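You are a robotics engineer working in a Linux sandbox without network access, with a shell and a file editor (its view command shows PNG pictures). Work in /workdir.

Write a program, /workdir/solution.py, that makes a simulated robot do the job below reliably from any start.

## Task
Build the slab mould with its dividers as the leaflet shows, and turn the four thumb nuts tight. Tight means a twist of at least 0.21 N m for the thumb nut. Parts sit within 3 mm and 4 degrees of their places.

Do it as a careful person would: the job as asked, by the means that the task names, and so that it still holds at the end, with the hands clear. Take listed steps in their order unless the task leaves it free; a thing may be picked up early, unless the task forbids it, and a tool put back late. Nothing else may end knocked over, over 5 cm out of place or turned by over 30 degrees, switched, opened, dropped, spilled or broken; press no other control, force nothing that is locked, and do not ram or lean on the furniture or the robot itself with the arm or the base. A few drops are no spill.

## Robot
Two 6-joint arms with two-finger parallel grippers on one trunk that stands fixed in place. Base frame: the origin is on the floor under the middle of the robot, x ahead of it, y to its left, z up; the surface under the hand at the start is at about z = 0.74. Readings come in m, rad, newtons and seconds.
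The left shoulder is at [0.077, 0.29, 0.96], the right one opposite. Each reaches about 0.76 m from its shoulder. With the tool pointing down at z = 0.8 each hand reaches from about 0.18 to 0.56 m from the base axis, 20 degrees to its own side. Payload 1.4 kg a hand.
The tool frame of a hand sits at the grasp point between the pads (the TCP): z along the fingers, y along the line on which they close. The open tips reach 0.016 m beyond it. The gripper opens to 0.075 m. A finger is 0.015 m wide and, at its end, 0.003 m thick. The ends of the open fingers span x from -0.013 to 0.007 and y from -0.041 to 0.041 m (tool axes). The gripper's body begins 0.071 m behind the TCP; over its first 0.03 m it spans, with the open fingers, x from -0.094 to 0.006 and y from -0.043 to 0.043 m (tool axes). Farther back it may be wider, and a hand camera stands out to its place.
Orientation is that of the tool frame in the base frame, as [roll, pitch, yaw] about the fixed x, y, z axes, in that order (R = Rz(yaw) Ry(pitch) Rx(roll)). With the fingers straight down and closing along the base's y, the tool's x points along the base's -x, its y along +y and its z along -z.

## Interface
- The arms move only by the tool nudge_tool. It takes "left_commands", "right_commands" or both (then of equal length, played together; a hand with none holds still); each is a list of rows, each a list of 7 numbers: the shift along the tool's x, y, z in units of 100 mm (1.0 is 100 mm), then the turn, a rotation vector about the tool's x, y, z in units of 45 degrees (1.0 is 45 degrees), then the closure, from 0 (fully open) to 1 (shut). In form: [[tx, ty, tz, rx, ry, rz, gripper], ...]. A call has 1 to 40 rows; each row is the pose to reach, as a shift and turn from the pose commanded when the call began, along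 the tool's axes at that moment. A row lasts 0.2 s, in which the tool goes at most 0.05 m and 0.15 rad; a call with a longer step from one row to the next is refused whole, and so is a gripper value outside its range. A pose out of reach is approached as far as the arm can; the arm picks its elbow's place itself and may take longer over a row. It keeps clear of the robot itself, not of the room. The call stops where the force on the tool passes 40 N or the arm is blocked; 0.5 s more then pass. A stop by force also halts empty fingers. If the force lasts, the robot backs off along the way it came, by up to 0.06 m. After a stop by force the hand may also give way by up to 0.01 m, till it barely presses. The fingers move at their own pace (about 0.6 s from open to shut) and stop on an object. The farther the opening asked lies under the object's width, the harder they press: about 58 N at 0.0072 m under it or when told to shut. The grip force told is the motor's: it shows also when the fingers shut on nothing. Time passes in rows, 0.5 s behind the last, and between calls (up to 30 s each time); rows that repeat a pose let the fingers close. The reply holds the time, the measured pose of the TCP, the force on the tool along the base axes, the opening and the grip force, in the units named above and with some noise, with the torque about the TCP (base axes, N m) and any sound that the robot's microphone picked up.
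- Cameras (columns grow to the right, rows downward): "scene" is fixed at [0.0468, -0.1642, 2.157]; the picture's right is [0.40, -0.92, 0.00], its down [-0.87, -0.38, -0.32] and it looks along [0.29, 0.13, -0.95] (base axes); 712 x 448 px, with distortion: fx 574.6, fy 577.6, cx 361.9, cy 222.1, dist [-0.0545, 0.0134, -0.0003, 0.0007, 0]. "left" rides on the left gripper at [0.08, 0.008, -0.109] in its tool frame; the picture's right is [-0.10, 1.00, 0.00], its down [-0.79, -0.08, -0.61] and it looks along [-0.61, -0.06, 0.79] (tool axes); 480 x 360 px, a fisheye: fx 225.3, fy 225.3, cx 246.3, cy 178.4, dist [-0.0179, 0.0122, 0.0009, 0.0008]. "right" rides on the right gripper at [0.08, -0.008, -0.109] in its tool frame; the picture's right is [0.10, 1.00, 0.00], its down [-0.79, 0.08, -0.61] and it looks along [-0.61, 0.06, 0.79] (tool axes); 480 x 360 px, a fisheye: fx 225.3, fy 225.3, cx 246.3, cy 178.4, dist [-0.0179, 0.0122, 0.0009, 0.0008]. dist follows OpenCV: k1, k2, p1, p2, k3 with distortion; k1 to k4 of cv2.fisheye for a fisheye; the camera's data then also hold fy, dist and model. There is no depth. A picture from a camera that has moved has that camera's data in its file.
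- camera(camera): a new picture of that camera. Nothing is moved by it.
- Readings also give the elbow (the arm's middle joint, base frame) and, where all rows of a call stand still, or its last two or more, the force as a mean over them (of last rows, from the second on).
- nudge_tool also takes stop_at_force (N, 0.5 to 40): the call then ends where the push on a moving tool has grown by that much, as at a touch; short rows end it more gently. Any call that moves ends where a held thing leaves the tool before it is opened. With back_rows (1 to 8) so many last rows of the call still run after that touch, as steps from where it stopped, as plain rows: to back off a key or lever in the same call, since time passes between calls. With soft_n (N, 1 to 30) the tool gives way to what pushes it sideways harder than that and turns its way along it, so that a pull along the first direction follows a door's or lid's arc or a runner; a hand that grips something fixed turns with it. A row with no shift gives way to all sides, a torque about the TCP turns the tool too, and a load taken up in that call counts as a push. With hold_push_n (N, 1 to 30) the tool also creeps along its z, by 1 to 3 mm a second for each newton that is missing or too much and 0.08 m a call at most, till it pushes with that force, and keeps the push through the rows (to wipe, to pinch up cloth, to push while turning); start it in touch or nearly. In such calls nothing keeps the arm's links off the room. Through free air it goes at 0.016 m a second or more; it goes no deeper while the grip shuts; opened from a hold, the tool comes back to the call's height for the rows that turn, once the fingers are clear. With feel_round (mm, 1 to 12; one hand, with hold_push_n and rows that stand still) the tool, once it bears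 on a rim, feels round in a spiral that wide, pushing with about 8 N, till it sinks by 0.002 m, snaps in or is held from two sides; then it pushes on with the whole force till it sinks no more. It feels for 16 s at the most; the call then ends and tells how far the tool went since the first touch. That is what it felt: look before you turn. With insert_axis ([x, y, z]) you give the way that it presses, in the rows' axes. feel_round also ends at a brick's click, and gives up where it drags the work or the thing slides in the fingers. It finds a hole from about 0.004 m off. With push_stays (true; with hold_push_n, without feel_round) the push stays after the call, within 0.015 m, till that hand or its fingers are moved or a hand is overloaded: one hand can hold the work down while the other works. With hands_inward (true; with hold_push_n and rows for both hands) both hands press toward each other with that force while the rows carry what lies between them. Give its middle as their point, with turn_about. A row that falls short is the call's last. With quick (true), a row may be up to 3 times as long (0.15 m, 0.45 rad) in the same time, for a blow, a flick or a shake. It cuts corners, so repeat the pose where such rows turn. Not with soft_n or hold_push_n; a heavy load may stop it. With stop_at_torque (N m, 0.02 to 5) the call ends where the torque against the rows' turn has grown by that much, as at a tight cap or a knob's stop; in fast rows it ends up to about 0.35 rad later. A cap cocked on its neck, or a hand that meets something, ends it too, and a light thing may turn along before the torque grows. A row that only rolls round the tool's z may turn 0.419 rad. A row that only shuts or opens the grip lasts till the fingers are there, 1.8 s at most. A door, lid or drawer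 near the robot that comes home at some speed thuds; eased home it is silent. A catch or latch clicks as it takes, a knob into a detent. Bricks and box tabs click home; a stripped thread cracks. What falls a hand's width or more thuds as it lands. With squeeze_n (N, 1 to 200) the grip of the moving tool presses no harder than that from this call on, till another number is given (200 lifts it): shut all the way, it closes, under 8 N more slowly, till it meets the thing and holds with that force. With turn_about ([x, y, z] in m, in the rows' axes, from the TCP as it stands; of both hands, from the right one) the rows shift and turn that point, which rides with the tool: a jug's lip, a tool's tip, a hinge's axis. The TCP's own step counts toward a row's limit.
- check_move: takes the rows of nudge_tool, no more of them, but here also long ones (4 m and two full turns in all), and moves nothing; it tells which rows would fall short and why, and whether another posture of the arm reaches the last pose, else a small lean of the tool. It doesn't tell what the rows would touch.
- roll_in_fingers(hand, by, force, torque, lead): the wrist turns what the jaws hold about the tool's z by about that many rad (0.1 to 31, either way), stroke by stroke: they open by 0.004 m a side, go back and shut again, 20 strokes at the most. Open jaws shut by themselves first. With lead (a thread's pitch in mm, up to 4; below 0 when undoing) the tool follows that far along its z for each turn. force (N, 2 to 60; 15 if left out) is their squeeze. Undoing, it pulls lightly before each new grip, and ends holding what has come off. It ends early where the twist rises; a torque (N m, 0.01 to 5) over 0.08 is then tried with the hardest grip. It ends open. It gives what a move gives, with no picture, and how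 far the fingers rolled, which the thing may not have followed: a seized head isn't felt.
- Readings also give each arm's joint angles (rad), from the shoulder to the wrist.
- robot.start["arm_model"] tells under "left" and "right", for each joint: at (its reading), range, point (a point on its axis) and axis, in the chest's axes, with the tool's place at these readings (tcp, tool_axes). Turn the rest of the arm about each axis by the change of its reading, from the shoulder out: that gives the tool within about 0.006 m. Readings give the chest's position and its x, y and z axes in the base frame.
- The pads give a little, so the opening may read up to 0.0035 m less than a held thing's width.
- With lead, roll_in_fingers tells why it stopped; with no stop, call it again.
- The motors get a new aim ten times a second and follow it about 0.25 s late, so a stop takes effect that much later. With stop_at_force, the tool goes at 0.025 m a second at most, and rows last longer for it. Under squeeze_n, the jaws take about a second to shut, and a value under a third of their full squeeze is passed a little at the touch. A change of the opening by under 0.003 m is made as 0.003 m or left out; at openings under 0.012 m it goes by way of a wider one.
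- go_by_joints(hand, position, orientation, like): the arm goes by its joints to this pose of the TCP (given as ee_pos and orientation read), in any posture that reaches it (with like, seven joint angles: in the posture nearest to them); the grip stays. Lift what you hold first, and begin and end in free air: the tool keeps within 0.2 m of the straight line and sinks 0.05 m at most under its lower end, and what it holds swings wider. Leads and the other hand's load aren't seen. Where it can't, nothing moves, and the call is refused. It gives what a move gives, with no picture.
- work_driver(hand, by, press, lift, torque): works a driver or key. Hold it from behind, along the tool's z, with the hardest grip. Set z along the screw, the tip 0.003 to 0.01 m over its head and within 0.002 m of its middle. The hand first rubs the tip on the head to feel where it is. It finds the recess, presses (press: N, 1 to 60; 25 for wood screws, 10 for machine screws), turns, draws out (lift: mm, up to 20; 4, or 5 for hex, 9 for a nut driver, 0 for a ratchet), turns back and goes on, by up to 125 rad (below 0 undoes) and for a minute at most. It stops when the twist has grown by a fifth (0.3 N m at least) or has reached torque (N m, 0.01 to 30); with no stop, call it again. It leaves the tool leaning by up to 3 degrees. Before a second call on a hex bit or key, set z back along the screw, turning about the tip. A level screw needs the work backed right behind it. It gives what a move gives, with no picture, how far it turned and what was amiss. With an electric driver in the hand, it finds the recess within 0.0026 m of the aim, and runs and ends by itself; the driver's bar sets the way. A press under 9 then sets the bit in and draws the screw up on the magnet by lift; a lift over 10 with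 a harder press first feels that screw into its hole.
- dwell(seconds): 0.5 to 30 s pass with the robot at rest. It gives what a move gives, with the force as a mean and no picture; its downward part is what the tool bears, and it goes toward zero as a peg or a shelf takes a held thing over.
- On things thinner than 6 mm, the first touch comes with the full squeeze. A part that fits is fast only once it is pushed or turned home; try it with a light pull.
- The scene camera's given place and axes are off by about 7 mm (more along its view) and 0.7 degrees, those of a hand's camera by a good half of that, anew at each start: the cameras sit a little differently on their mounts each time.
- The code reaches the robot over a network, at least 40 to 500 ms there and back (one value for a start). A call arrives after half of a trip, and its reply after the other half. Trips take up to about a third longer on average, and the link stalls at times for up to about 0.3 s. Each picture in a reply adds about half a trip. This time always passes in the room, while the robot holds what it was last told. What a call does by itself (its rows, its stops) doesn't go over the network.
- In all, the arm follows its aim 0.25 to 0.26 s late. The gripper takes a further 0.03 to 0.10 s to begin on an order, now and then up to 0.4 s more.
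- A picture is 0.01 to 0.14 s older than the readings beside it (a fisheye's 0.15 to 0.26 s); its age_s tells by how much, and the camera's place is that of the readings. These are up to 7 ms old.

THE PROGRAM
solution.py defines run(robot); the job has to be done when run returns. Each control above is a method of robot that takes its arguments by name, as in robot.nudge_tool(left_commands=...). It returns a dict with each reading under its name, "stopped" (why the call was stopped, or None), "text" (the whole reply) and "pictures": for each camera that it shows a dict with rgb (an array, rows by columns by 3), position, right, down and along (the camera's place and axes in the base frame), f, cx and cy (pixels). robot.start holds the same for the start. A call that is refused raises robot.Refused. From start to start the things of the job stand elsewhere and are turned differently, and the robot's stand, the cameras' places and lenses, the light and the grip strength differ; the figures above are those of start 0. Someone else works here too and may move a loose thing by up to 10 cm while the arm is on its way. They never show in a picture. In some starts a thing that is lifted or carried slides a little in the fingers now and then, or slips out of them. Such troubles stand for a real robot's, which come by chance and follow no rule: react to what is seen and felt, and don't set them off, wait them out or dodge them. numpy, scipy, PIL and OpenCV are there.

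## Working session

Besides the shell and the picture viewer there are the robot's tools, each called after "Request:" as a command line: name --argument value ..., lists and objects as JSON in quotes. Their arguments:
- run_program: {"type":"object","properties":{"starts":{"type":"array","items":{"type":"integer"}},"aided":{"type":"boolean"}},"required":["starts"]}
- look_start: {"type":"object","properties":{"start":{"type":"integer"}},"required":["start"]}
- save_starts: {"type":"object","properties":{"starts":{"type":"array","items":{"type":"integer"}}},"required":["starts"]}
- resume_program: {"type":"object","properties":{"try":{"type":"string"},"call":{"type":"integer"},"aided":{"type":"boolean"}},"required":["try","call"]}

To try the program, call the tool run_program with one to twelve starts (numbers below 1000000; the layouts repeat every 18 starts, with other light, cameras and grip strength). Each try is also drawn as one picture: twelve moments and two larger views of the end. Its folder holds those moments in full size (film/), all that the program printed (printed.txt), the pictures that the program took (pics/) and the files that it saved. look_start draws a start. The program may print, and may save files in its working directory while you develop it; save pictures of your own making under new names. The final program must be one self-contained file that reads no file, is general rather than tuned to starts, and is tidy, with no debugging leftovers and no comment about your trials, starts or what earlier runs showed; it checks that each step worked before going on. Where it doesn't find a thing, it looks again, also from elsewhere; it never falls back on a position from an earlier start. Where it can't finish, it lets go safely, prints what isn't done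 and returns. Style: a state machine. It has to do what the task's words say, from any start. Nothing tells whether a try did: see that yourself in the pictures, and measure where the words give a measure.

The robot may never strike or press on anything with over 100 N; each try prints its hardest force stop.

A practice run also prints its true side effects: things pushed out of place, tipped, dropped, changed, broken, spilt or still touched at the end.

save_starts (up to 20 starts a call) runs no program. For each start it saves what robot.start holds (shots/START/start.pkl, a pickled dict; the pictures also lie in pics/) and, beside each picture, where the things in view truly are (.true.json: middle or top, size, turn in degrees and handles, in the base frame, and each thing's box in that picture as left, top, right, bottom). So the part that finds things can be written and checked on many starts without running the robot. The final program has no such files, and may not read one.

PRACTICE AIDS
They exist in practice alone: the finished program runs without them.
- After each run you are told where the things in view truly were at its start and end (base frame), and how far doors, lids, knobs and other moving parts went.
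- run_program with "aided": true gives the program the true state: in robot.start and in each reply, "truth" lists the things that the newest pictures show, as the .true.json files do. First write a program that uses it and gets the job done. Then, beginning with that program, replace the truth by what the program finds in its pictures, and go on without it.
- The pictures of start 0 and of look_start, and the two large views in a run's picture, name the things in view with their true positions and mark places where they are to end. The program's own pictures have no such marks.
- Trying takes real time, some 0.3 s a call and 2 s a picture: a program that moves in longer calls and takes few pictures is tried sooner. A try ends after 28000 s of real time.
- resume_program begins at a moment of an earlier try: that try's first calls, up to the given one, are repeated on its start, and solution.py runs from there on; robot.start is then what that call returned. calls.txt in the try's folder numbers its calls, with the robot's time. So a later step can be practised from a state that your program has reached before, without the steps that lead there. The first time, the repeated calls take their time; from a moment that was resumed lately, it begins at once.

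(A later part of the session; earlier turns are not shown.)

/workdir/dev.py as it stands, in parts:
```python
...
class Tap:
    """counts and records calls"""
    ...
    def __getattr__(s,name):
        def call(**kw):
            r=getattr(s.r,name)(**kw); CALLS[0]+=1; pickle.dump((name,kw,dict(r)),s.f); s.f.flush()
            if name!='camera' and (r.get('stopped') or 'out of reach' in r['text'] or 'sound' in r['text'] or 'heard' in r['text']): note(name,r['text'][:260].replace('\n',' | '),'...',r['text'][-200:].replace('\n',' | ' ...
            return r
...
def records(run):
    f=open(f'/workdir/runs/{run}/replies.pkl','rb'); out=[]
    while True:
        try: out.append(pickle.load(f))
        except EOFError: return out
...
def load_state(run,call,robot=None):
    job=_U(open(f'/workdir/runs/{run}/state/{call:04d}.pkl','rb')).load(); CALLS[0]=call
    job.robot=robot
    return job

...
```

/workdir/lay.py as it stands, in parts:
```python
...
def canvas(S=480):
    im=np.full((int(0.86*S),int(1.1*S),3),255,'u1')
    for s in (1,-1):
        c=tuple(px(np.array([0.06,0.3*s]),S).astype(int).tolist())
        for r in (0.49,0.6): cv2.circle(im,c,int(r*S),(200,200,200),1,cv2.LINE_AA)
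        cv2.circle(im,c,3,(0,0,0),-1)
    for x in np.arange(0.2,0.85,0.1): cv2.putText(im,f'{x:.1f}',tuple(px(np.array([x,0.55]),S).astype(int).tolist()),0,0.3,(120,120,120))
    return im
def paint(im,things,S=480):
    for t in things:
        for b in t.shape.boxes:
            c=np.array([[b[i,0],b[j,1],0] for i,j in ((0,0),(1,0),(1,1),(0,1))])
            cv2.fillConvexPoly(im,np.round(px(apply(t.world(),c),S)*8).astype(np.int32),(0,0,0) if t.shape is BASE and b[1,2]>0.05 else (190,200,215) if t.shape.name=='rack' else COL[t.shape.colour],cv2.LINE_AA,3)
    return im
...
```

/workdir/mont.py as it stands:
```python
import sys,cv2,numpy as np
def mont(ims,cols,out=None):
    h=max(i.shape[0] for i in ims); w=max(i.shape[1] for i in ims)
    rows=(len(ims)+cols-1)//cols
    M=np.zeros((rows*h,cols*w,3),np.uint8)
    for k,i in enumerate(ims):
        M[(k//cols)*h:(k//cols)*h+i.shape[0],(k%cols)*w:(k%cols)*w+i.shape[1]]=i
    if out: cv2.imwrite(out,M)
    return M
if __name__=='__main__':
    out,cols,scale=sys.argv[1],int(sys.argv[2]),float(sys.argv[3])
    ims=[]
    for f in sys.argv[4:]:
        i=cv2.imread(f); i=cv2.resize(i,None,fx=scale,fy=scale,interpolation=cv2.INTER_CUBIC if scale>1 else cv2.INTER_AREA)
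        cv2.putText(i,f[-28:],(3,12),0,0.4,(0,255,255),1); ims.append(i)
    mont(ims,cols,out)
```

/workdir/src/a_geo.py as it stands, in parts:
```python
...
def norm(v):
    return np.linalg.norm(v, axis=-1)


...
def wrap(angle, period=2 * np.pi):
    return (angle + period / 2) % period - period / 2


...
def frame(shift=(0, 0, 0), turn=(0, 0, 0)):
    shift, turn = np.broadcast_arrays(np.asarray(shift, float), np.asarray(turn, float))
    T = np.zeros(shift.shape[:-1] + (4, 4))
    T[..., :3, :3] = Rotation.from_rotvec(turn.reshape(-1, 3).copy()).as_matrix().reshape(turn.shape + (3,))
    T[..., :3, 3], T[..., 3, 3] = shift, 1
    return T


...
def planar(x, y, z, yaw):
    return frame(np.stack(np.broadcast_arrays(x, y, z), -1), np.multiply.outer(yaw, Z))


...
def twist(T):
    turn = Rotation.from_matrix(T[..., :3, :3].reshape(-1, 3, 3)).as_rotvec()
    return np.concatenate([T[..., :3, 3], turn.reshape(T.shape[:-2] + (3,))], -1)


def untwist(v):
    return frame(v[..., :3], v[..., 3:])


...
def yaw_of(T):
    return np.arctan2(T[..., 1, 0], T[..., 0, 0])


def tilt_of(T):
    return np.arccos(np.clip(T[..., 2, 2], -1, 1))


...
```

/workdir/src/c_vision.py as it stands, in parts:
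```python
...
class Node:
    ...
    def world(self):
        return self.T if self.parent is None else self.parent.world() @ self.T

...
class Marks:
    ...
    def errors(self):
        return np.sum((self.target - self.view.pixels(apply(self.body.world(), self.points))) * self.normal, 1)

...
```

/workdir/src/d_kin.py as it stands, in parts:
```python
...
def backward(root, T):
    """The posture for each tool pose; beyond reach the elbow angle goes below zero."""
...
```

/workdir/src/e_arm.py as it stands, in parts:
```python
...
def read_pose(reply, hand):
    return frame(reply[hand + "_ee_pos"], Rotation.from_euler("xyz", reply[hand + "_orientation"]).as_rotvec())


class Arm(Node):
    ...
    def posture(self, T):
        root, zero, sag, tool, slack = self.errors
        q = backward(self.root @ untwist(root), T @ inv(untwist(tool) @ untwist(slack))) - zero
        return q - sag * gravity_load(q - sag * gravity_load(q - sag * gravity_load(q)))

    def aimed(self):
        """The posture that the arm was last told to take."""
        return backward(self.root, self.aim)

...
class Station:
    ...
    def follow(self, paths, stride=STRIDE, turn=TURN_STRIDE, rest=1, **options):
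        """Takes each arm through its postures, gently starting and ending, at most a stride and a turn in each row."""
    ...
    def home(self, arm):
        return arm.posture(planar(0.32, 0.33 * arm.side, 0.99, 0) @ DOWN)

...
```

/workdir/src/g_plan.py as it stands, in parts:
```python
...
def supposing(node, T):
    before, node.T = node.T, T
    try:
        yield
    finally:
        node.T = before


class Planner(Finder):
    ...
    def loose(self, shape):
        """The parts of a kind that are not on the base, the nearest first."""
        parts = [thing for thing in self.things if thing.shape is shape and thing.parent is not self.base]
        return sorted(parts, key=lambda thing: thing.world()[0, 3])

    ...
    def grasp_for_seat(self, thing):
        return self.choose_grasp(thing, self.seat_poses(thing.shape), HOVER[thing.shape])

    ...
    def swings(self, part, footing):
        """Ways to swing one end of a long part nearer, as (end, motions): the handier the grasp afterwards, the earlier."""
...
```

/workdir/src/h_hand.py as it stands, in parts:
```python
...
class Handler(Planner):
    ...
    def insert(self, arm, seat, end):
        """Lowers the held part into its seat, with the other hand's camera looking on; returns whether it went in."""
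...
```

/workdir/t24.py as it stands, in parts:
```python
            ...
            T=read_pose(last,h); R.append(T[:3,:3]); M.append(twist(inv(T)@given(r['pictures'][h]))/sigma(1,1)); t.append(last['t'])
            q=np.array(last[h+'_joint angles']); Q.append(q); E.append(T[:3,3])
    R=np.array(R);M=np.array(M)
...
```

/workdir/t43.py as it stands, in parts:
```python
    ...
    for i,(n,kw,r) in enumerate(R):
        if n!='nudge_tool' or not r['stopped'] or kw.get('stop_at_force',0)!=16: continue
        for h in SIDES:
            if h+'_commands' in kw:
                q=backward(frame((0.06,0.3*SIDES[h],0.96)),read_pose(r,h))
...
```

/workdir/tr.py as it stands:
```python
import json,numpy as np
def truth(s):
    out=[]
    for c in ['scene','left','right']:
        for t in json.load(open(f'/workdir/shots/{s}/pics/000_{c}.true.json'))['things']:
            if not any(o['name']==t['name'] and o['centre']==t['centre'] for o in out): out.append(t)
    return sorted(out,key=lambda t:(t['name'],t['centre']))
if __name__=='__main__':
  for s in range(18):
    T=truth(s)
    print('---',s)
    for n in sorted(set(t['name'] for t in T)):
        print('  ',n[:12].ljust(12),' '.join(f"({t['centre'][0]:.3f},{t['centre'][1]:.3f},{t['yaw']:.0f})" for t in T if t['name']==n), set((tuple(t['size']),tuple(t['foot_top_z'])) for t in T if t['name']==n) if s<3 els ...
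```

View /workdir/v/a.png

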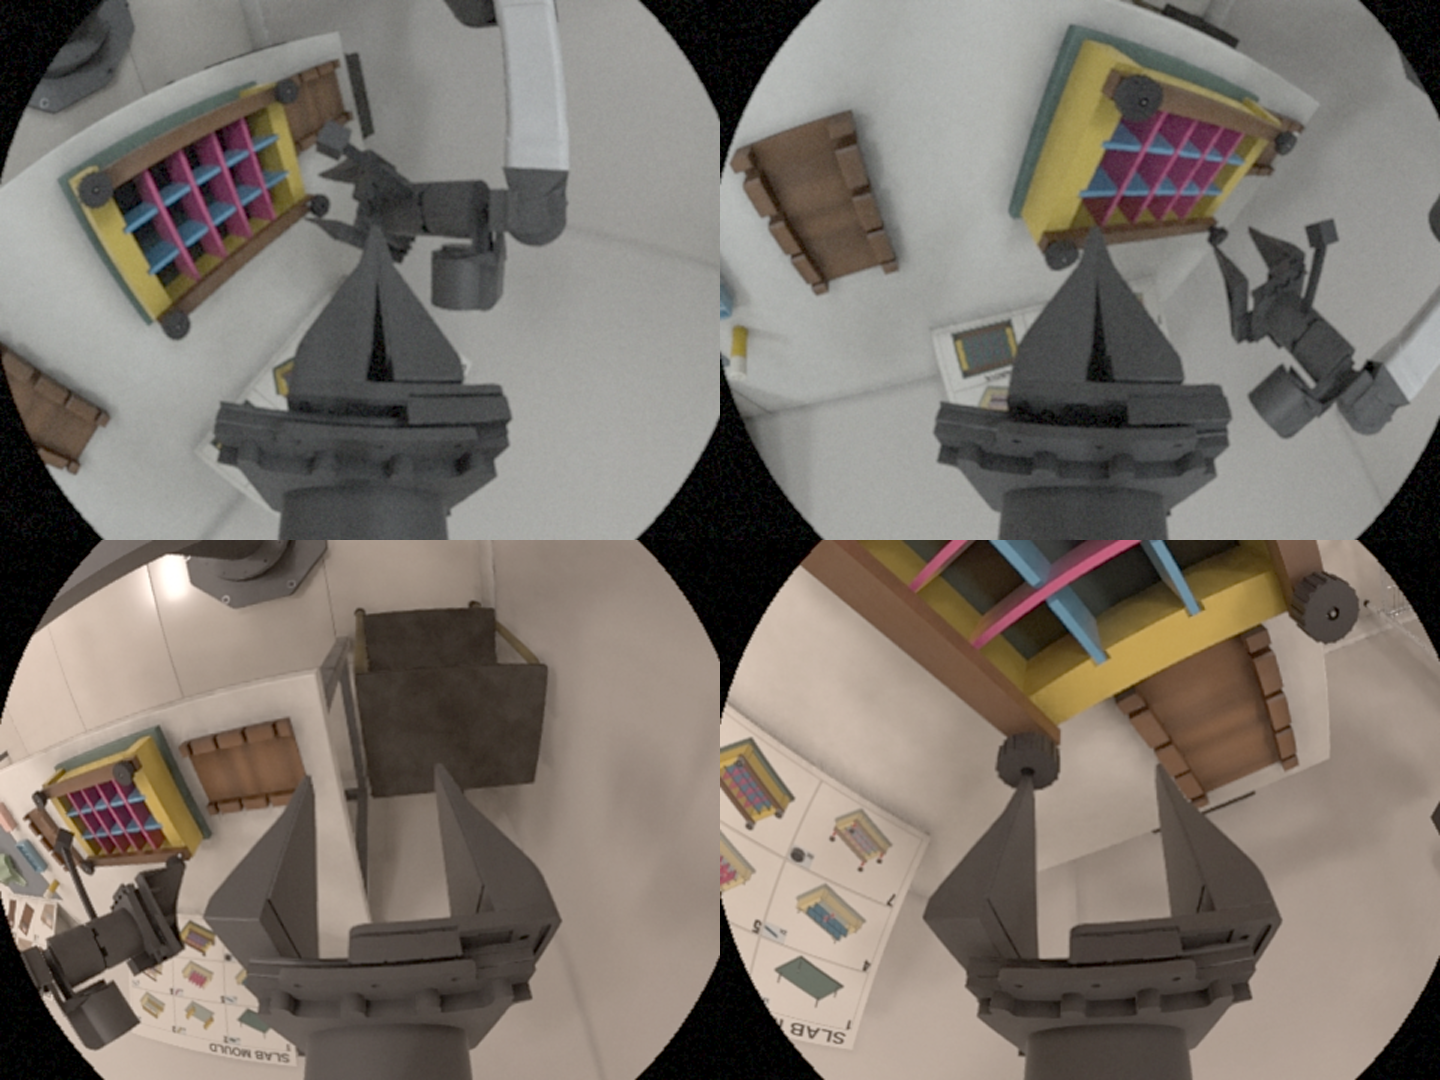

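```bash
cd /workdir; export OMP_NUM_THREADS=1 OPENBLAS_NUM_THREADS=1; cat > t44.py <<'EOF'
from dev import *
rows=[]
for run in sorted(os.listdir('runs')):
    if not os.path.exists(f'runs/{run}/replies.pkl') or run<'015' or run[:3] in('019','020','021'): continue
    R=records(run); aim={h:read_pose(R[0][2],h) for h in SIDES}
    for i,(n,kw,r) in enumerate(R):
        if n!='nudge_tool': continue
        cut=r['stopped'] or 'out of reach' in r['text']
        for h in SIDES:
            if h+'_commands' in kw:
                root=frame((0.06,0.3*SIDES[h],0.96)); T=read_pose(r,h)
                a=aim[h]@untwist(np.array(kw[h+'_commands'][-1][:6])/np.repeat([10,4/np.pi],3))
                aim[h]=T if cut else a
                if r['stopped']: continue
                d=twist(inv(a)@T); rows.append((run,i,h,norm(d[:3])/MM,norm(d[3:])/DEG,backward(root,a),backward(root,T),cut,r[h+'_joint angles']))
import pickle; pickle.dump(rows,open('v/lags.pkl','wb'))
rows.sort(key=lambda x:-x[3])
for x in rows[:14]: print(x[0],x[1],x[2],round(x[3],1),round(x[4],1),x[5].round(2),x[6].round(2),x[7])
print('--- straight elbows')
rows.sort(key=lambda x:x[5][2])
for x in rows[:22]: print(x[0],x[1],x[2],round(x[3],1),round(x[4],1),x[5].round(2),x[6].round(2),x[7],x[8][3])
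EOF
python3 t44.py
```

```text
017_start16 176 left 294.6 151.1 [-0.57 -0.03  2.45 -0.37 -0.55 -1.3 ] [-0.66  0.78  0.86  0.51 -0.75  1.35] True
015_start6 393 right 63.8 23.9 [ 0.09 -0.08  2.01  0.58  0.24 -0.59] [ 0.1   0.19  1.76  0.66  0.44 -0.98] True
015_start4 675 left 61.0 15.8 [-0.88  0.93  0.77  0.97  0.31 -0.85] [-0.87  0.92  0.79  1.16  0.44 -0.76] False
015_start8 169 left 46.0 5.1 [-0.21  1.32  0.45  0.37  0.25 -0.93] [-0.2   1.29  0.59  0.34  0.24 -0.93] False
017_start16 148 right 42.9 5.9 [ 0.54  0.18  1.78  1.08  0.17 -1.05] [ 0.51  0.02  1.9   1.11  0.15 -0.98] True
015_start8 148 left 38.5 4.9 [-0.14  1.05  0.77  0.38 -0.01 -0.73] [-0.14  1.07  0.82  0.4  -0.   -0.72] False
015_start1 257 left 37.7 0.8 [-0.63  0.19  1.33  1.23  0.16 -0.39] [-0.63  0.05  1.5   1.21  0.16 -0.38] True
015_start8 172 left 37.3 5.2 [-0.04  0.93  0.94  0.35 -0.14 -0.84] [-0.04  0.96  0.98  0.38 -0.12 -0.83] False
015_start8 143 left 36.5 4.2 [-0.21  1.27  0.43  0.47  0.31 -0.63] [-0.21  1.24  0.55  0.44  0.3  -0.62] False
015_start1 250 left 36.0 1.2 [-0.63  0.19  1.33  1.23  0.17 -0.39] [-0.62  0.05  1.44  1.25  0.15 -0.39] True
015_start8 131 left 33.9 3.7 [-0.26  1.23  0.54  0.55  0.41 -0.39] [-0.26  1.22  0.64  0.52  0.41 -0.39] False
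017_start16 150 right 33.6 1.3 [ 0.54  0.18  1.79  1.07  0.17 -1.05] [ 0.54  0.03  1.86  1.12  0.17 -1.05] True
015_start8 141 left 33.0 3.8 [-0.06  1.21  0.48  0.49 -0.26  0.88] [-0.06  1.2   0.58  0.47 -0.26  0.89] False
015_start8 176 left 32.8 3.6 [-0.2   1.26  0.54  0.27  0.28 -0.88] [-0.2   1.24  0.64  0.24  0.28 -0.88] False
--- straight elbows
018_start26 378 right 0.9 0.2 [ 0.04  1.36  0.12  1.7  -0.37 -1.68] [ 0.04  1.34  0.15  1.68 -0.37 -1.68] False 0.374
016_start15 441 right 3.1 0.8 [ 0.04  1.28  0.14  1.69 -0.37 -1.72] [ 0.04  1.24  0.22  1.63 -0.36 -1.72] False 0.463
015_start2 241 right 3.5 0.6 [-0.23  1.38  0.16  1.58  0.4  -1.18] [-0.23  1.4   0.12  1.59  0.4  -1.18] False 0.354
015_start2 453 right 11.3 1.7 [0.14 1.26 0.16 1.2  0.03 1.31] [0.14 1.3  0.11 1.24 0.02 1.31] False 0.325
015_start2 255 right 1.8 0.3 [-0.18  1.22  0.16  1.54  0.33 -0.87] [-0.18  1.23  0.14  1.55  0.33 -0.87] False 0.393
016_start15 1307 left 1.8 0.6 [-0.49  1.2   0.16  1.48 -0.29  0.81] [-0.49  1.19  0.18  1.46 -0.28  0.81] False 0.415
015_start2 239 right 3.1 0.7 [-0.22  1.39  0.16  1.6   0.41 -1.18] [-0.23  1.4   0.14  1.61  0.4  -1.18] False 0.353
015_start2 242 right 7.7 1.9 [-0.23  1.41  0.16  1.67  0.4  -1.18] [-0.23  1.4   0.18  1.64  0.39 -1.18] False 0.415
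018_start26 373 right 6.0 1.1 [ 0.04  1.33  0.16  1.68 -0.37 -1.68] [ 0.04  1.35  0.14  1.7  -0.37 -1.68] False 0.372
018_start26 375 right 2.4 0.3 [ 0.04  1.33  0.16  1.68 -0.37 -1.68] [ 0.04  1.36  0.1   1.71 -0.37 -1.68] False 0.342
018_start26 376 right 1.4 0.2 [ 0.04  1.33  0.16  1.68 -0.37 -1.68] [ 0.04  1.36  0.11  1.71 -0.37 -1.68] False 0.337
018_start26 377 right 1.4 0.2 [ 0.04  1.33  0.16  1.68 -0.37 -1.68] [ 0.04  1.36  0.12  1.7  -0.37 -1.68] False 0.337
018_start26 380 right 0.8 0.4 [ 0.04  1.32  0.16  1.69 -0.37 -1.68] [ 0.04  1.29  0.23  1.65 -0.37 -1.68] False 0.468
018_start26 374 right 0.8 0.2 [ 0.04  1.33  0.16  1.68 -0.37 -1.68] [ 0.04  1.36  0.1   1.71 -0.37 -1.69] False 0.333
023_start116 575 right 1.9 0.3 [ 0.04  1.33  0.16  1.69 -0.37 -1.7 ] [ 0.04  1.32  0.19  1.66 -0.38 -1.7 ] False 0.424
015_start8 122 left 5.9 1.3 [-0.25  1.24  0.17  0.81  0.4  -0.39] [-0.25  1.2   0.25  0.76  0.4  -0.38] False 0.483
023_start116 508 right 3.7 0.7 [ 0.06  1.28  0.17  1.61  0.5  -1.29] [ 0.06  1.29  0.15  1.63  0.5  -1.29] False 0.387
017_start2 240 right 3.8 0.9 [-0.24  1.27  0.17  1.5   0.66 -1.14] [-0.24  1.28  0.15  1.52  0.65 -1.15] False 0.405
016_start0 959 right 8.3 1.6 [ 0.45  1.17  0.19  1.76  0.01 -0.41] [ 0.46  1.19  0.16  1.75  0.01 -0.41] False 0.405
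015_start8 132 left 27.4 3.4 [-0.26  1.15  0.2   0.97  0.41 -0.39] [-0.26  1.12  0.32  0.93  0.41 -0.39] False 0.564
015_start8 170 left 30.5 3.4 [-0.2   1.18  0.21  0.74  0.24 -0.92] [-0.2   1.15  0.34  0.7   0.24 -0.93] False 0.572
017_start16 184 right 6.8 0.7 [ 0.4   1.25  0.22  1.55  0.17 -1.09] [ 0.4   1.25  0.21  1.56  0.17 -1.09] False 0.452
```

```bash
cd /workdir; cat > solution.py <<'EOF'
import sys
sys.path.insert(0,'/workdir')
from dev import *
def run(robot):
    j=Job(Tap(robot)); arm=j.arms[0]; r=j.arms[1]
    print([ (x['range'],x['at']) for x in robot.start['arm_model']['left']['joints']] if 'joints' in robot.start['arm_model']['left'] else robot.start['arm_model']['left'])
    j.follow({r:j.home(r)[None]}); j.follow({arm:j.home(arm)[None]})
    def to(q,**o):
        q=np.array(q)
        try: c=j.follow({arm:np.linspace(arm.aimed(),q,12)[1:]},**o)
        except Trouble as e: c=str(e)[:70]
        print(q.round(2),'->',arm.q.round(2),j.reply['left_joint angles'],j.reply['left_wrist_force'],c)
    to([-0.55,0.7,0.8,1.37,0.24,-1.56])
    for e in (0.5,0.35,0.25,0.16):
        to([-0.55,1.2-e/2,e,1.595-e/2,0.24,-1.56],stride=0.02)
    to([-0.55,1.08,0.16,1.55,0.24,-1.12],stride=0.01,stop_at_force=16)
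    to([-0.55,1.15,0.25,1.47,0.24,-1.12],stride=0.01,stop_at_force=16)
    to([-0.55,1.12,0.16,1.7,0.24,-1.12],stride=0.02)
    to([-0.55,1.15,0.25,1.47,0.24,-1.12],stride=0.02)
    to(j.home(arm))
EOF
```

```text
(no output)
```

Request:
run_program --starts '[116]' --aided true

```text
start 116: the program ran to its end; ended at 24 s after 12 calls; force stops 3, the hardest at 40 N; side effects: none; picture: runs/024_start116/film.png
truly, at the start (base frame, m): slab mould base middle [0.551, -0.114, 0.784], turned -87.0 degrees; grooved end wall middle [0.582, 0.127, 0.762], turned -64.0 degrees; side wall middle [0.452, -0.392, 0.768], turned -95.0 degrees; long divider middle [0.542, -0.4, 0.768], turned -95.0 degrees; clamp bar middle [0.686, -0.119, 0.746], turned -93.0 degrees; grooved end wall middle [0.792, 0.201, 0.762], turned 17.0 degrees; side wall middle [0.497, -0.396, 0.768], turned -95.0 degrees; long divider middle [0.587, -0.404, 0.768], turned -95.0 degrees; clamp bar middle [0.728, -0.1, 0.746], turned -90.0 degrees; short divider middle [0.432, 0.206, 0.768], turned 2.0 degrees; short divider middle [0.433, 0.166, 0.768], turned 2.0 degrees; short divider middle [0.434, 0.126, 0.768], turned 2.0 degrees; short divider middle [0.435, 0.086, 0.768], turned 2.0 degrees; thumb nut middle [0.413, -0.247, 0.748], turned -173.0 degrees; thumb nut middle [0.392, -0.074, 0.748], turned -67.0 degrees; thumb nut middle [0.382, -0.33, 0.748], turned -67.0 degrees
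truly, at the end (base frame, m): slab mould base middle [0.551, -0.114, 0.784], turned -87.0 degrees; grooved end wall middle [0.582, 0.127, 0.762], turned -64.0 degrees; side wall middle [0.452, -0.392, 0.768], turned -95.0 degrees; long divider middle [0.542, -0.4, 0.768], turned -95.0 degrees; clamp bar middle [0.686, -0.119, 0.746], turned -93.0 degrees; grooved end wall middle [0.792, 0.201, 0.762], turned 17.0 degrees; side wall middle [0.497, -0.396, 0.768], turned -95.0 degrees; long divider middle [0.587, -0.404, 0.768], turned -95.0 degrees; clamp bar middle [0.728, -0.1, 0.746], turned -90.0 degrees; short divider middle [0.432, 0.206, 0.768], turned 2.0 degrees; short divider middle [0.433, 0.166, 0.768], turned 2.0 degrees; short divider middle [0.434, 0.126, 0.768], turned 2.0 degrees; short divider middle [0.435, 0.086, 0.768], turned 2.0 degrees; thumb nut middle [0.413, -0.247, 0.748], turned -173.0 degrees; thumb nut middle [0.392, -0.074, 0.748], turned -67.0 degrees; thumb nut middle [0.382, -0.33, 0.748], turned -67.0 degrees
] | left_wrist_force: [-12.9, 8.3, -5.3] | left_ft_torque: [0.01, -0.01, -0.02] | left_gripper_width: 0.0751 | left_gripper_force: 0.0 | left_joint angles: [0.55, 1.105, 0.0, 0.51, 1.22 ... ]] | stops so far: 1, the hardest at 40 N | stopped in row 3 (left hand): the force on the tool changed by as much as was asked; the commanded pose now lies on the row's line, as far along as the tool got
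[-0.55  1.08  0.16  1.55  0.24 -1.12] -> [-0.55  1.1   0.27  1.46  0.24 -1.38] [0.55, 1.105, 0.0, 0.51, 1.223, 1.812, 1.382] [-12.9, 8.3, -5.3] stopped in row 3 (left hand): the force on the tool changed by as much as was asked; the commanded pose now lies on the row's line, as far along as the tool got
[9] nudge_tool t: 16.9 | left_ee_pos: [0.5403, 0.002, 0.8753] | left_orientation: [-2.913, 0.285, -2.264] | left_wrist_force: [2.0, -1.2, 0.8] | left_ft_torque: [0.0, -0.01, -0.01] | left_gripper_width: 0.0751 | left_gripper_force: 0.2 | left_joint angles: [0.552, 1.127, 0.0, 0.52, 1.22,  ... 0]] | stops so far: 2, the hardest at 40 N | stopped in row 1 (left hand): the force on the tool passed its limit at 40 N (the readings are from after the stop); the commanded pose is now the measured one
[-0.55  1.15  0.25  1.47  0.24 -1.12] -> [-0.55  1.13  0.28  1.46  0.24 -1.36] [0.552, 1.127, 0.0, 0.52, 1.22, 1.812, 1.363] [2.0, -1.2, 0.8] stopped in row 1 (left hand): the force on the tool passed its limit at 40 N (the readings are from after the stop); the commanded pose is now the measured one
[10] nudge_tool t: 18.8 | left_ee_pos: [0.5414, 0.006, 0.8869] | left_orientation: [-2.934, 0.342, -2.47] | left_wrist_force: [2.0, -1.2, 0.7] | left_ft_torque: [0.02, -0.03, 0.0] | left_gripper_width: 0.0751 | left_gripper_force: 0.1 | left_joint angles: [0.55, 1.108, 0.0, 0.515, 1.199, 1 ... 0]] | stops so far: 3, the hardest at 40 N | stopped in row 7 (left hand): the force on the tool passed its limit at 40 N (the readings are from after the stop); the commanded pose is now the measured one
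[-0.55  1.12  0.16  1.7   0.24 -1.12] -> [-0.55  1.11  0.27  1.44  0.24 -1.15] [0.55, 1.108, 0.0, 0.515, 1.199, 1.812, 1.147] [2.0, -1.2, 0.7] a move was cut short: stopped in row 7 (left hand): the force on the t
[-0.55  1.15  0.25  1.47  0.24 -1.12] -> [-0.55  1.13  0.28  1.47  0.24 -1.13] [0.55, 1.133, 0.0, 0.515, 1.232, 1.81, 1.127] [2.0, -1.7, -0.8] None
[0.1  0.13 1.41 1.6  0.   0.1 ] -> [0.1  0.13 1.39 1.64 0.   0.09] [-0.101, 0.126, 0.0, 1.63, 1.396, 1.574, -0.094] [1.2, 0.0, 0.0] None
```

```bash
cd /workdir; cut -c1-1200 runs/024_start116/printed.txt | grep -v "^\[[0-9]*\] nudge" | cut -c1-900 | head -9
```

```text
{'at': [-0.32044, 0.10716, 0.0, 1.72491, 1.31476, 1.57848, -0.31817], 'range': [[-2.58309, 3.01942], [-1.53589, 2.05949], [0.0, 0.0], [0.03491, 3.05433], [-1.53589, 1.53589], [0.03491, 3.10669], [-2.05949, 2.05949]], 'point': [[0.06, 0.3, -0.0409], [0.079, 0.3063, 0.0], [0.079, 0.3063, 0.0], [0.1058, 0.3152, 0.2625], [0.3451, 0.3946, 0.2572], [0.3823, 0.407, 0.183], [0.3445, 0.3947, 0.1479]], 'axis': [[0.0, 0.0, -1.0], [-0.315, 0.9491, 0.0], [0.0, 0.0, 0.0], [-0.315, 0.9491, 0.0], [-0.315, 0.9491, 0.0], [0.9491, 0.315, -0.0053], [0.0074, -0.0056, 1.0]], 'slides': [False, False, False, False, False, False, False], 'tcp': [0.2995, 0.3953, 0.0172], 'tool_axes': [[-1.0, -0.0023, 0.0074], [-0.0022, 1.0, 0.0056], [-0.0074, 0.0056, -1.0]]}
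[-0.55  0.7   0.8   1.37  0.24 -1.56] -> [-0.55  0.69  0.8   1.37  0.24 -1.56] [0.55, 0.695, 0.0, 1.044, 1.131, 1.806, 1.557] [-1.8, 1.1, -0.4] None
[-0.55  0.95  0.5   1.34  0.24 -1.56] -> [-0.55  0.95  0.5   1.34  0.24 -1.56] [0.55, 0.949, 0.0, 0.737, 1.1, 1.81, 1.555] [-2.4, 0.8, -0.5] None
[-0.55  1.02  0.35  1.42  0.24 -1.56] -> [-0.55  1.03  0.34  1.42  0.24 -1.56] [0.55, 1.028, 0.0, 0.579, 1.182, 1.81, 1.555] [-0.3, 1.3, -0.1] None
[-0.55  1.08  0.25  1.47  0.24 -1.56] -> [-0.55  1.07  0.26  1.46  0.24 -1.56] [0.55, 1.072, 0.0, 0.497, 1.225, 1.81, 1.56] [-1.8, 1.1, -0.5] None
[-0.55  1.12  0.16  1.52  0.24 -1.56] -> [-0.55  1.1   0.29  1.45  0.24 -1.56] [0.55, 1.103, 0.0, 0.529, 1.204, 1.808, 1.56] [1.9, -1.1, 0.5] a move was cut short: stopped in row 4 (left hand): the force on the t
[-0.55  1.08  0.16  1.55  0.24 -1.12] -> [-0.55  1.1   0.27  1.46  0.24 -1.38] [0.55, 1.105, 0.0, 0.51, 1.223, 1.812, 1.382] [-12.9, 8.3, -5.3] stopped in row 3 (left hand): the force on the tool changed by as much as was asked; the commanded pose now lies on the row's line, as far along as the tool got
[-0.55  1.15  0.25  1.47  0.24 -1.12] -> [-0.55  1.13  0.28  1.46  0.24 -1.36] [0.552, 1.127, 0.0, 0.52, 1.22, 1.812, 1.363] [2.0, -1.2, 0.8] stopped in row 1 (left hand): the force on the tool passed its limit at 40 N (the readings are from after the stop); the commanded pose is now the measured one
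[-0.55  1.12  0.16  1.7   0.24 -1.12] -> [-0.55  1.11  0.27  1.44  0.24 -1.15] [0.55, 1.108, 0.0, 0.515, 1.199, 1.812, 1.147] [2.0, -1.2, 0.7] a move was cut short: stopped in row 7 (left hand): the force on the t
```

```bash
cd /workdir; export OMP_NUM_THREADS=1 OPENBLAS_NUM_THREADS=1; grep -n -E "TROUBLE|grasp |checked|goal|fetch" runs/023_start112/log.txt | cut -c1-150 | tail -22 | head -12; cat t25.py | head -30; cat t35.py
```

```text
429:[329] checked short divider True [-0.1 -0.2 -0.1 -0.3 -0.3  0. ]
433:[329] grasp short divider [0.468 0.191 0.746] left cost 1.7 along -8 tilt 20 lean 0 to [ 0.43  -0.048  0.756] True
464:[362] checked short divider True [-0.3  0.   0.2 -0.4 -0.2 -0.1]
468:[362] grasp short divider [0.467 0.15  0.746] left cost 2.2 along -3 tilt 30 lean 0 to [ 0.431 -0.088  0.756] True
499:[395] checked short divider True [-0.5  0.1  0.1  0.1 -0.3 -0.3]
502:[395] == fetch t 547.6
535:[411] grasp clamp bar [ 0.637 -0.348  0.74 ] right cost 2.9 along 14 tilt 35 lean 0 to [ 0.505 -0.027  0.801] True
555:[438] checked clamp bar True [ 0.1 -1.3 -0.2  0.1 -0.1  0.1]
558:[438] == fetch t 616.3
583:[455] TROUBLE plan no hand can take the clamp bar 
612:[465] TROUBLE plan no hand can take the clamp bar 
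641:[475] TROUBLE plan no hand can take the clamp bar 
from dev import *
from lay import *
job=load_state(sys.argv[1],int(sys.argv[2]))
print({a.hand:(a.errors[0]/sigma(1,1)).round(1) for a in job.arms},{a.hand:(a.errors[1]/DEG).round(1) for a in job.arms},{a.hand:(a.errors[2]/DEG).round(2) for a in job.arms},{a.hand:(a.errors[3]/sigma(1,1)).round(1) for a in job.arms},sep='\n')
im=paint(paint(canvas(),job.obstacles[3:]),sorted(job.things,key=lambda t:t.world()[2,3])); cv2.imwrite('v/a.png',cv2.resize(im,None,fx=2,fy=2))
shape=job.due()
for p in job.loose(shape):
    h=upright_holds(shape); T=p.world(); seats=job.seat_poses(shape)
    print(shape.name,T[:3,3].round(3),round(yaw_of(T)/DEG))
    for a in job.arms:
        s=job.ease(a,T@h.reach); e=job.ease(a,seats[:,None]@h.hold,HOVER[shape]).max(0); m=np.minimum(s,e)
        k=m.argmax(); print(a.hand,'take',s.max().round(2),(s>LEEWAY).sum(),'place',e.max().round(2),'both',m.max().round(2),(m>LEEWAY).sum(),h.awkward[k].round(1))
    g=job.grasp_for_seat(p); print('direct',g and g.cost)
    g=job.grasp_for_regrasp(p); print('regrasp',g and g.cost)
    g=job.grasp_for_hand_over(p); print('lift',g and g.cost)
for r in job.things:
    if r.shape in RACK_LOADS: g=job.rack_goal(r); print('rack',r.T[:2,3].round(3),round(yaw_of(r.T)/DEG),g is not None and (g[:2,3].round(3),round(yaw_of(g)/DEG)))
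# offline: what would the planner do from a checkpoint
from dev import *
from lay import *
job=load_state(sys.argv[1],int(sys.argv[2])); job.missing=[]; job.goal=None; job.restlessness=0
ims=[]
def snap(): ims.append(paint(paint(canvas(),job.obstacles[3:]),sorted(job.things,key=lambda t:t.world()[2,3])))
def drag(thing,grasps,goal): print('drag',thing.shape.name); thing.T=goal
job.drag=drag; state='choose'
for k in range(int(sys.argv[3])):
    t0=time.time()
    if state in('choose','arrange','plan'): state=getattr(job,state)()
    elif state=='fetch':
        a,sw,o=job.goal; print('hook',job.part.shape.name,a.hand,o[:2,3].round(3),round(yaw_of(o)/DEG),'pitch',round(180-tilt_of(job.part.T@sw[0])/DEG)); job.part.T=o; job.goal=None; state='choose'; snap()
    elif state=='pick':
        g=job.grasp; lift=abs(g.place[2,3]-g.thing.world()[2,3]-0.06)<1e-4
        print('pick',g.thing.shape.name,g.thing.world()[:3,3].round(3),g.arm.hand,round(g.cost,1),'spot' if job.spot is not None else 'LIFT' if lift else 'seat',g.place[:3,3].round(3))
        if lift: break
        g.thing.parent,g.thing.T=(None,g.place) if job.spot is not None else (job.base,inv(job.base.world())@g.place); state='choose'; job.spot=None; snap()
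    if time.time()-t0>3: print('slow',state,round(time.time()-t0))
if ims: cv2.imwrite('v/a.png',mont(ims,3))
```

```bash
cd /workdir; export OMP_NUM_THREADS=1 OPENBLAS_NUM_THREADS=1; ls runs/023_start112/state | tail -48 | head -12 | tr '\n' ' '; cat > t45.py <<'EOF'
from dev import *
from lay import *
j=load_state('023_start112',438)
print({a.hand:(a.errors[1]/DEG).round(1) for a in j.arms},{a.hand:(a.errors[2]/DEG).round(2) for a in j.arms})
b=j.loose(BAR)[0]; print(b.T[:3,3].round(3),yaw_of(b.T)/DEG); a,sw,o=j.goal; print(a.hand,o[:3,3].round(3),yaw_of(o)/DEG, a.posture(b.T@sw).round(2), (b.T@sw)[:,:3,3].round(3))
with supposing(b,o): g=j.grasp_for_seat(b); print(g and (g.cost,g.arm.hand,g.hold[0,3],180-tilt_of(g.hold)/DEG))
j=load_state('023_start112',455); b=j.loose(BAR)[0]; print(b.T[:3,3].round(3),yaw_of(b.T)/DEG)
print({a.hand:(a.errors[1]/DEG).round(1) for a in j.arms},{a.hand:(a.errors[2]/DEG).round(2) for a in j.arms})
print([ (o.shape.name,o.T[:3,3].round(3)) for o in j.obstacles[3:]])
footing=planar(*b.T[:2,3],TABLE,wrap(yaw_of(b.T)+np.pi/2,np.pi)-np.pi/2)
for end,sw in j.swings(b,footing): 
    with supposing(b,sw[-1]@b.T): g=j.grasp_for_seat(b); print(end,round(yaw_of(sw[-1])/DEG),g and round(g.cost,1))
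cv2.imwrite('v/a.png',cv2.resize(paint(paint(canvas(),j.obstacles[3:]),sorted(j.things,key=lambda t:t.world()[2,3])),None,fx=2,fy=2))
EOF
python3 t45.py; sed -n '558,582p' runs/023_start112/log.txt | grep -v "candid\|locate"| cut -c1-200
```

```text
0230.pkl 0238.pkl 0261.pkl 0263.pkl 0271.pkl 0295.pkl 0297.pkl 0305.pkl 0327.pkl 0329.pkl 0337.pkl 0360.pkl {'left': array([-0.4, -0. ,  0.3, -0.2,  0.8,  0. ]), 'right': array([ 0.2,  0. ,  0.7,  1.3, -1.6,  2.9])} {'left': array([ 0.  ,  0.04,  0.07,  0.18, -0.83,  0.  ]), 'right': array([ 0.  ,  0.04,  0.  ,  0.51, -0.67,  0.  ])}
[ 0.728 -0.052  0.74 ] 89.57196752589905
left [ 0.701 -0.055  0.74 ] 103.57196752589905 [[-0.34  1.48  0.46  0.24  0.11 -1.67]
 [-0.36  1.42  0.52  0.31  0.17 -1.73]
 [-0.38  1.39  0.55  0.4   0.22 -1.8 ]
 [-0.39  1.36  0.54  0.51  0.26 -1.87]
 [-0.41  1.36  0.5   0.63  0.28 -1.96]] [[0.731 0.037 0.755]
 [0.719 0.037 0.756]
 [0.708 0.036 0.756]
 [0.697 0.035 0.757]
 [0.685 0.033 0.758]]
None
[ 0.698 -0.051  0.74 ] 102.60229705645693
{'left': array([-0.4,  0. ,  0.3, -0.2,  0.8,  0. ]), 'right': array([ 0.2,  0. ,  0.7,  1.2, -1.6,  2.9])} {'left': array([ 0.  ,  0.04,  0.08,  0.13, -0.9 ,  0.  ]), 'right': array([ 0.  ,  0.04,  0.  ,  0.5 , -0.67,  0.  ])}
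[('leaflet', array([ 0.756, -0.05 ,  0.74 ])), ('clutter', array([ 0.428, -0.51 ,  0.74 ])), ('clutter', array([ 0.558, -0.514,  0.74 ])), ('clutter', array([ 0.66 , -0.514,  0.74 ]))]
[438] == fetch t 616.3
[441] fit 1.7 thumb:0.33/8
[443] fit 0.4 thumb:0.08/8
[444]     miss [ 2.6 -0.7  5.1] [2.7 1.  5.4] [ 0.  9. -7. 15.  2.  1.]
[445]     miss [ 3.  -0.5  4.7] [3.1 0.7 5.1] [  1.  13. -14.  39.  -2.   7.]
[448] == choose t 635.9
[448] == find t 635.9
[448] viewpoint left 2.45 [-0.23  1.16  0.67  0.25 -0.94 -1.08]
[450] fit 2.5 thumb:0.69/29
[451] viewpoint right 2.56 [ 0.18  1.09  0.55  0.79  0.17 -0.39]
[453]   relocalising 0.12
[453] fit 1.3 
[455] == choose t 652.7
[455] == plan t 652.7
```

View /workdir/v/a.png

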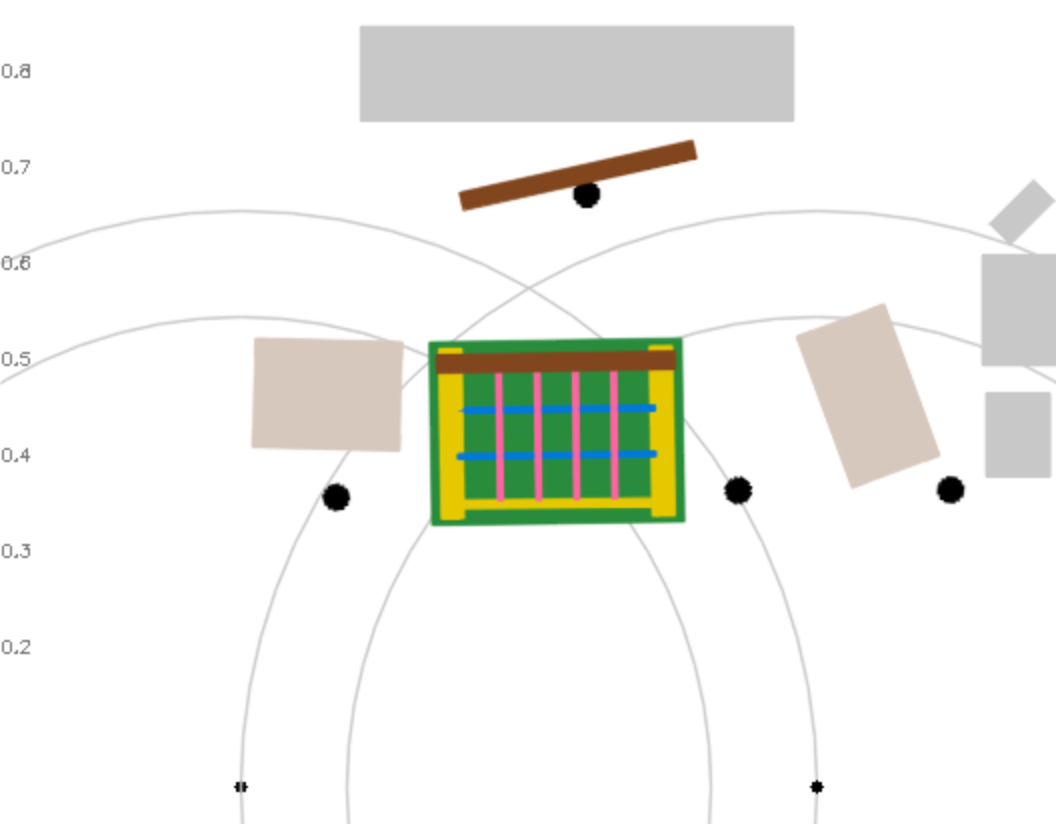

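```bash
cd /workdir; export OMP_NUM_THREADS=1 OPENBLAS_NUM_THREADS=1; sed -n '593,689p' runs/023_start116/log.txt | grep -E "pushed|slotted|lowered|fit [0-9]|TROUBLE|poor" | sed -E 's/(base|rack|thumb|clamp|long |short|end w):[0-9.]+\/[0-9]+ ?//g' | cut -c1-150; cat fake.py; cat > t46.py <<'EOF'
from dev import *
seen={}
for run in sorted(os.listdir('runs'),reverse=True):
    f=f'runs/{run}/state/0013.pkl'
    if not os.path.exists(f): continue
    n=int(run.split('start')[1])
    if n%18 in seen: continue
    try: j=load_state(run,13)
    except Exception as e: print(run,e); continue
    if j.base is None: continue
    seen[n%18]=run
    print(n%18,run,'base',j.base.T[:2,3].round(2),'nuts',*[t.T[:2,3].round(2) for t in j.things if t.shape is NUT],'bars',*[t.T[:2,3].round(2) for t in j.things if t.shape is BAR],'walls',*[t.T[:2,3].round(2) for t in j.things if t.shape is END_WALL])
print(sorted(seen))
EOF
python3 t46.py
```

```text
[390] fit 2.4 
[392] fit 2.4 side :0.73/147 
[396] fit 1.9 side :0.88/74 
[396]   poor [('rack', 0.79)]
[396] fit 2.0 side :0.88/74 
[400] fit 3.6 side :0.95/184 
[404] fit 2.8 side :0.98/168
[411] pushed [ 2.5  0.1 -0.5  0.2  0.2  0. ] [2.7 4.2 4.1] [-2.1, -1.4, -1.3]
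[414] fit 2.5 side :0.97/141
[414]   poor [('base', 0.86)]
[414] fit 2.7 side :0.96/141
[414] slotted [ 0.9  0.2 -0.7  0.3  0.7 -0.2] [2.1 4.3 4.6] [0.9, -0.6, -0.4]
[416] lowered 5.8 [-1.4  0.5  5.8  0.3  0.6 -0.4] [0. 0. 0.] [0.5, 1.1, 0.0]
[418] fit 2.8 side :0.97/123 
[420] lowered 4.0 [-0.9  0.4  4.   0.1  0.5 -0.3] [ 0.4  0.6 -6. ] [-3.6, -0.5, 12.1]
[422] fit 8.7 side :0.96/124 
[424] lowered 7.9 [-0.5 -0.4  7.9 -0.2  0.3 -0.3] [0. 0. 0.] [1.2, 0.5, 0.3]
[426] fit 5.9 side :0.98/122 
[431] fit 1.8 side :0.95/193 
[431]   poor [('base', 0.86)]
[431] fit 1.7 side :0.95/193 
[434] fit 2.7 side :0.98/170
[434]   poor [('base', 0.87)]
[434] fit 2.7 side :0.97/169
[441] pushed [-2.7  0.4 -1.1 -0.1 -0.1  0.2] [ 0.9 -3.2  2. ] [1.5, 1.4, -0.5]
[444] fit 3.3 side :0.95/149
[444] slotted [-1.1  0.7  2.4  0.  -0.1  0.1] [ 0.6 -1.9  0. ] [-2.5, 0.2, -0.2]
[446] lowered 7.3 [-0.5  0.4  7.3  0.1 -0.2  0.1] [0. 0. 0.] [-0.6, 0.4, 0.0]
[448] fit 1.4 side :0.98/122 
[448]   poor [('base', 0.81)]
[448] fit 1.5 side :0.98/122 
[450] lowered 5.1 [-0.6  1.5  5.1  0.5  0.   0.1] [ 1.1  0.6 -7.1] [-3.5, -1.6, 12.2]
[452] fit 9.0 side :0.99/121 
[452]   poor [('base', 0.84)]
[452] fit 8.5 side :0.99/121 
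[454] lowered 8.9 [-0.3  0.2  8.9  0.1  0.1  0. ] [0. 0. 0.] [-2.2, -1.0, 0.0]
[456] fit 5.0 side :0.99/121 
[456]   poor [('base', 0.82)]
[456] fit 5.2 side :0.99/121 
[461] fit 2.6 side :0.96/192 
[461]   poor [('base', 0.87)]
[461] fit 2.6 side :0.96/192 
[465] fit 1.9 side :0.96/168
[471] pushed [ 1.9  0.8 -2.3  0.1  0.2 -0. ] [2.  4.1 5.2] [2.5, -0.9, -0.5]
[474] fit 2.3 side :0.97/144
[474] slotted [ 0.9  0.6  1.1 -0.1  0.8 -0.2] [1.8 4.8 3.9] [-1.4, -0.2, 0.8]
[476] lowered 6.2 [-1.5  0.8  6.2  0.3  0.8 -0.4] [0. 0. 0.] [0.4, 0.5, -0.2]
[478] fit 3.4 side :0.98/122
[478]   poor [('base', 0.8)]
[478] fit 3.5 side :0.98/122
[480] lowered 5.0 [-0.2  0.9  5.   0.1  0.5 -0.4] [ 0.9 -0.1 -7.1] [-1.1, 1.8, 15.4]
[482] fit 6.7 side :0.98/122 
[482]   poor [('base', 0.82)]
[482] fit 6.7 side :0.97/122 
[484] lowered 8.3 [ 0.3  0.5  8.4 -0.2  0.6 -0.3] [0. 0. 0.] [0.8, -0.4, -0.4]
[486] fit 6.5 side :0.98/121
[486]   poor [('base', 0.81)]
[486] fit 6.8 side :0.98/122
[488] TROUBLE fit the side wall does not go in 
from dev import *
from lay import true_things,canvas,paint,px
class FakeRobot:
    def __init__(s,n): s.start=pickle.load(open(f'/workdir/shots/{n}/start.pkl','rb'))
def fake(n,cls=None):
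    st=(cls or Handler)(FakeRobot(n)); th=true_things(n)
    st.base=[t for t in th if t.shape is BASE][0]
    for rack,loads in RACK_LOADS.items():
        parts=[t for t in th if t.shape in [s for s,_ in loads]]
        c=np.mean([t.T[:3,3] for t in parts],0); yaw=yaw_of(parts[0].T)
        if len(parts)<4: print('rack incomplete',n)
        r=Node(planar(c[0],c[1],TABLE,yaw),None,rack); th.append(r)
        for t in parts: t.attach(r)
    st.things=th
    for a in st.arms: a.q=st.home(a); a.aim=forward(a.root,a.q)[6]; a.T=a.frames(a.q)[6]
    return st
8 023_start116 base [ 0.55 -0.1 ] nuts [0.37 0.01] [ 0.42 -0.24] [ 0.39 -0.32] [ 0.39 -0.06] bars [ 0.73 -0.08] [ 0.69 -0.1 ] walls [0.58 0.14] [0.78 0.23]
4 023_start112 base [ 0.51 -0.06] nuts [0.36 0.03] [ 0.37 -0.2 ] [ 0.37 -0.09] [ 0.68 -0.06] bars [ 0.73 -0.05] [ 0.67 -0.34] walls [0.58 0.19] [0.78 0.24]
3 023_start111 base [ 0.5 -0.1] nuts [0.54 0.2 ] [ 0.32 -0.07] [ 0.33 -0.21] [ 0.33 -0.29] bars [ 0.68 -0.09] [ 0.63 -0.12] walls [0.6  0.14] [0.66 0.16]
1 023_start109 base [ 0.54 -0.11] nuts [0.34 0.22] [0.37 0.02] [ 0.4  -0.11] [ 0.39 -0.05] bars [ 0.72 -0.1 ] [ 0.67 -0.1 ] walls [0.64 0.1 ] [0.77 0.2 ]
17 018_start17 base [ 0.55 -0.05] nuts [0.42 0.05] [ 0.38 -0.17] [ 0.37 -0.24] [ 0.38 -0.11] bars [ 0.71 -0.11] [ 0.68 -0.05] walls [0.58 0.19] [0.69 0.18]
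16 018_start16 base [ 0.5  -0.12] nuts [ 0.37 -0.2 ] [ 0.36 -0.27] [ 0.33 -0.33] [ 0.33 -0.45] bars [ 0.68 -0.1 ] [ 0.64 -0.12] walls [0.54 0.13] [0.64 0.15]
5 017_start5 base [0.54 0.1 ] nuts [ 0.38 -0.07] [0.37 0.12] [0.38 0.03] [ 0.4  -0.13] bars [0.73 0.1 ] [0.69 0.06] walls [0.6  0.35] [0.72 0.34]
2 017_start2 base [0.5  0.01] nuts [0.32 0.06] [0.49 0.23] [ 0.36 -0.09] [ 0.43 -0.29] bars [ 0.68 -0.01] [0.62 0.09] walls [0.54 0.26] [0.68 0.3 ]
14 017_start14 base [ 0.49 -0.05] nuts [0.35 0.08] [ 0.34 -0.01] [ 0.41 -0.36] [ 0.32 -0.14] bars [ 0.67 -0.05] [ 0.63 -0.05] walls [0.55 0.19] [0.62 0.2 ]
15 016_start15 base [ 0.54 -0.1 ] nuts [ 0.42 -0.3 ] [ 0.39 -0.25] [ 0.4  -0.09] [0.41 0.  ] bars [ 0.67 -0.11] [ 0.72 -0.1 ] walls [0.62 0.15] [0.67 0.13]
0 016_start0 base [ 0.46 -0.01] nuts [ 0.28 -0.03] [ 0.32 -0.14] [ 0.25 -0.14] [ 0.3  -0.24] bars [ 0.63 -0.01] [ 0.59 -0.01] walls [0.57 0.29] [0.52 0.19]
015_start9 Grasp.__new__() missing 3 required positional arguments: 'arm', 'thing', and 'place'
015_start7 Grasp.__new__() missing 3 required positional arguments: 'arm', 'thing', and 'place'
015_start6 Grasp.__new__() missing 3 required positional arguments: 'arm', 'thing', and 'place'
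015_start12 Grasp.__new__() missing 3 required positional arguments: 'arm', 'thing', and 'place'
015_start10 Grasp.__new__() missing 3 required positional arguments: 'arm', 'thing', and 'place'
014_start12 Grasp.__new__() missing 3 required positional arguments: 'arm', 'thing', and 'place'
11 011_start11 base [0.42 0.09] nuts [0.27 0.37] [0.27 0.21] [ 0.27 -0.02] [ 0.28 -0.1 ] bars [0.6  0.11] [0.55 0.09] walls [0.52 0.35] [0.6  0.35]
[0, 1, 2, 3, 4, 5, 8, 11, 14, 15, 16, 17]
```

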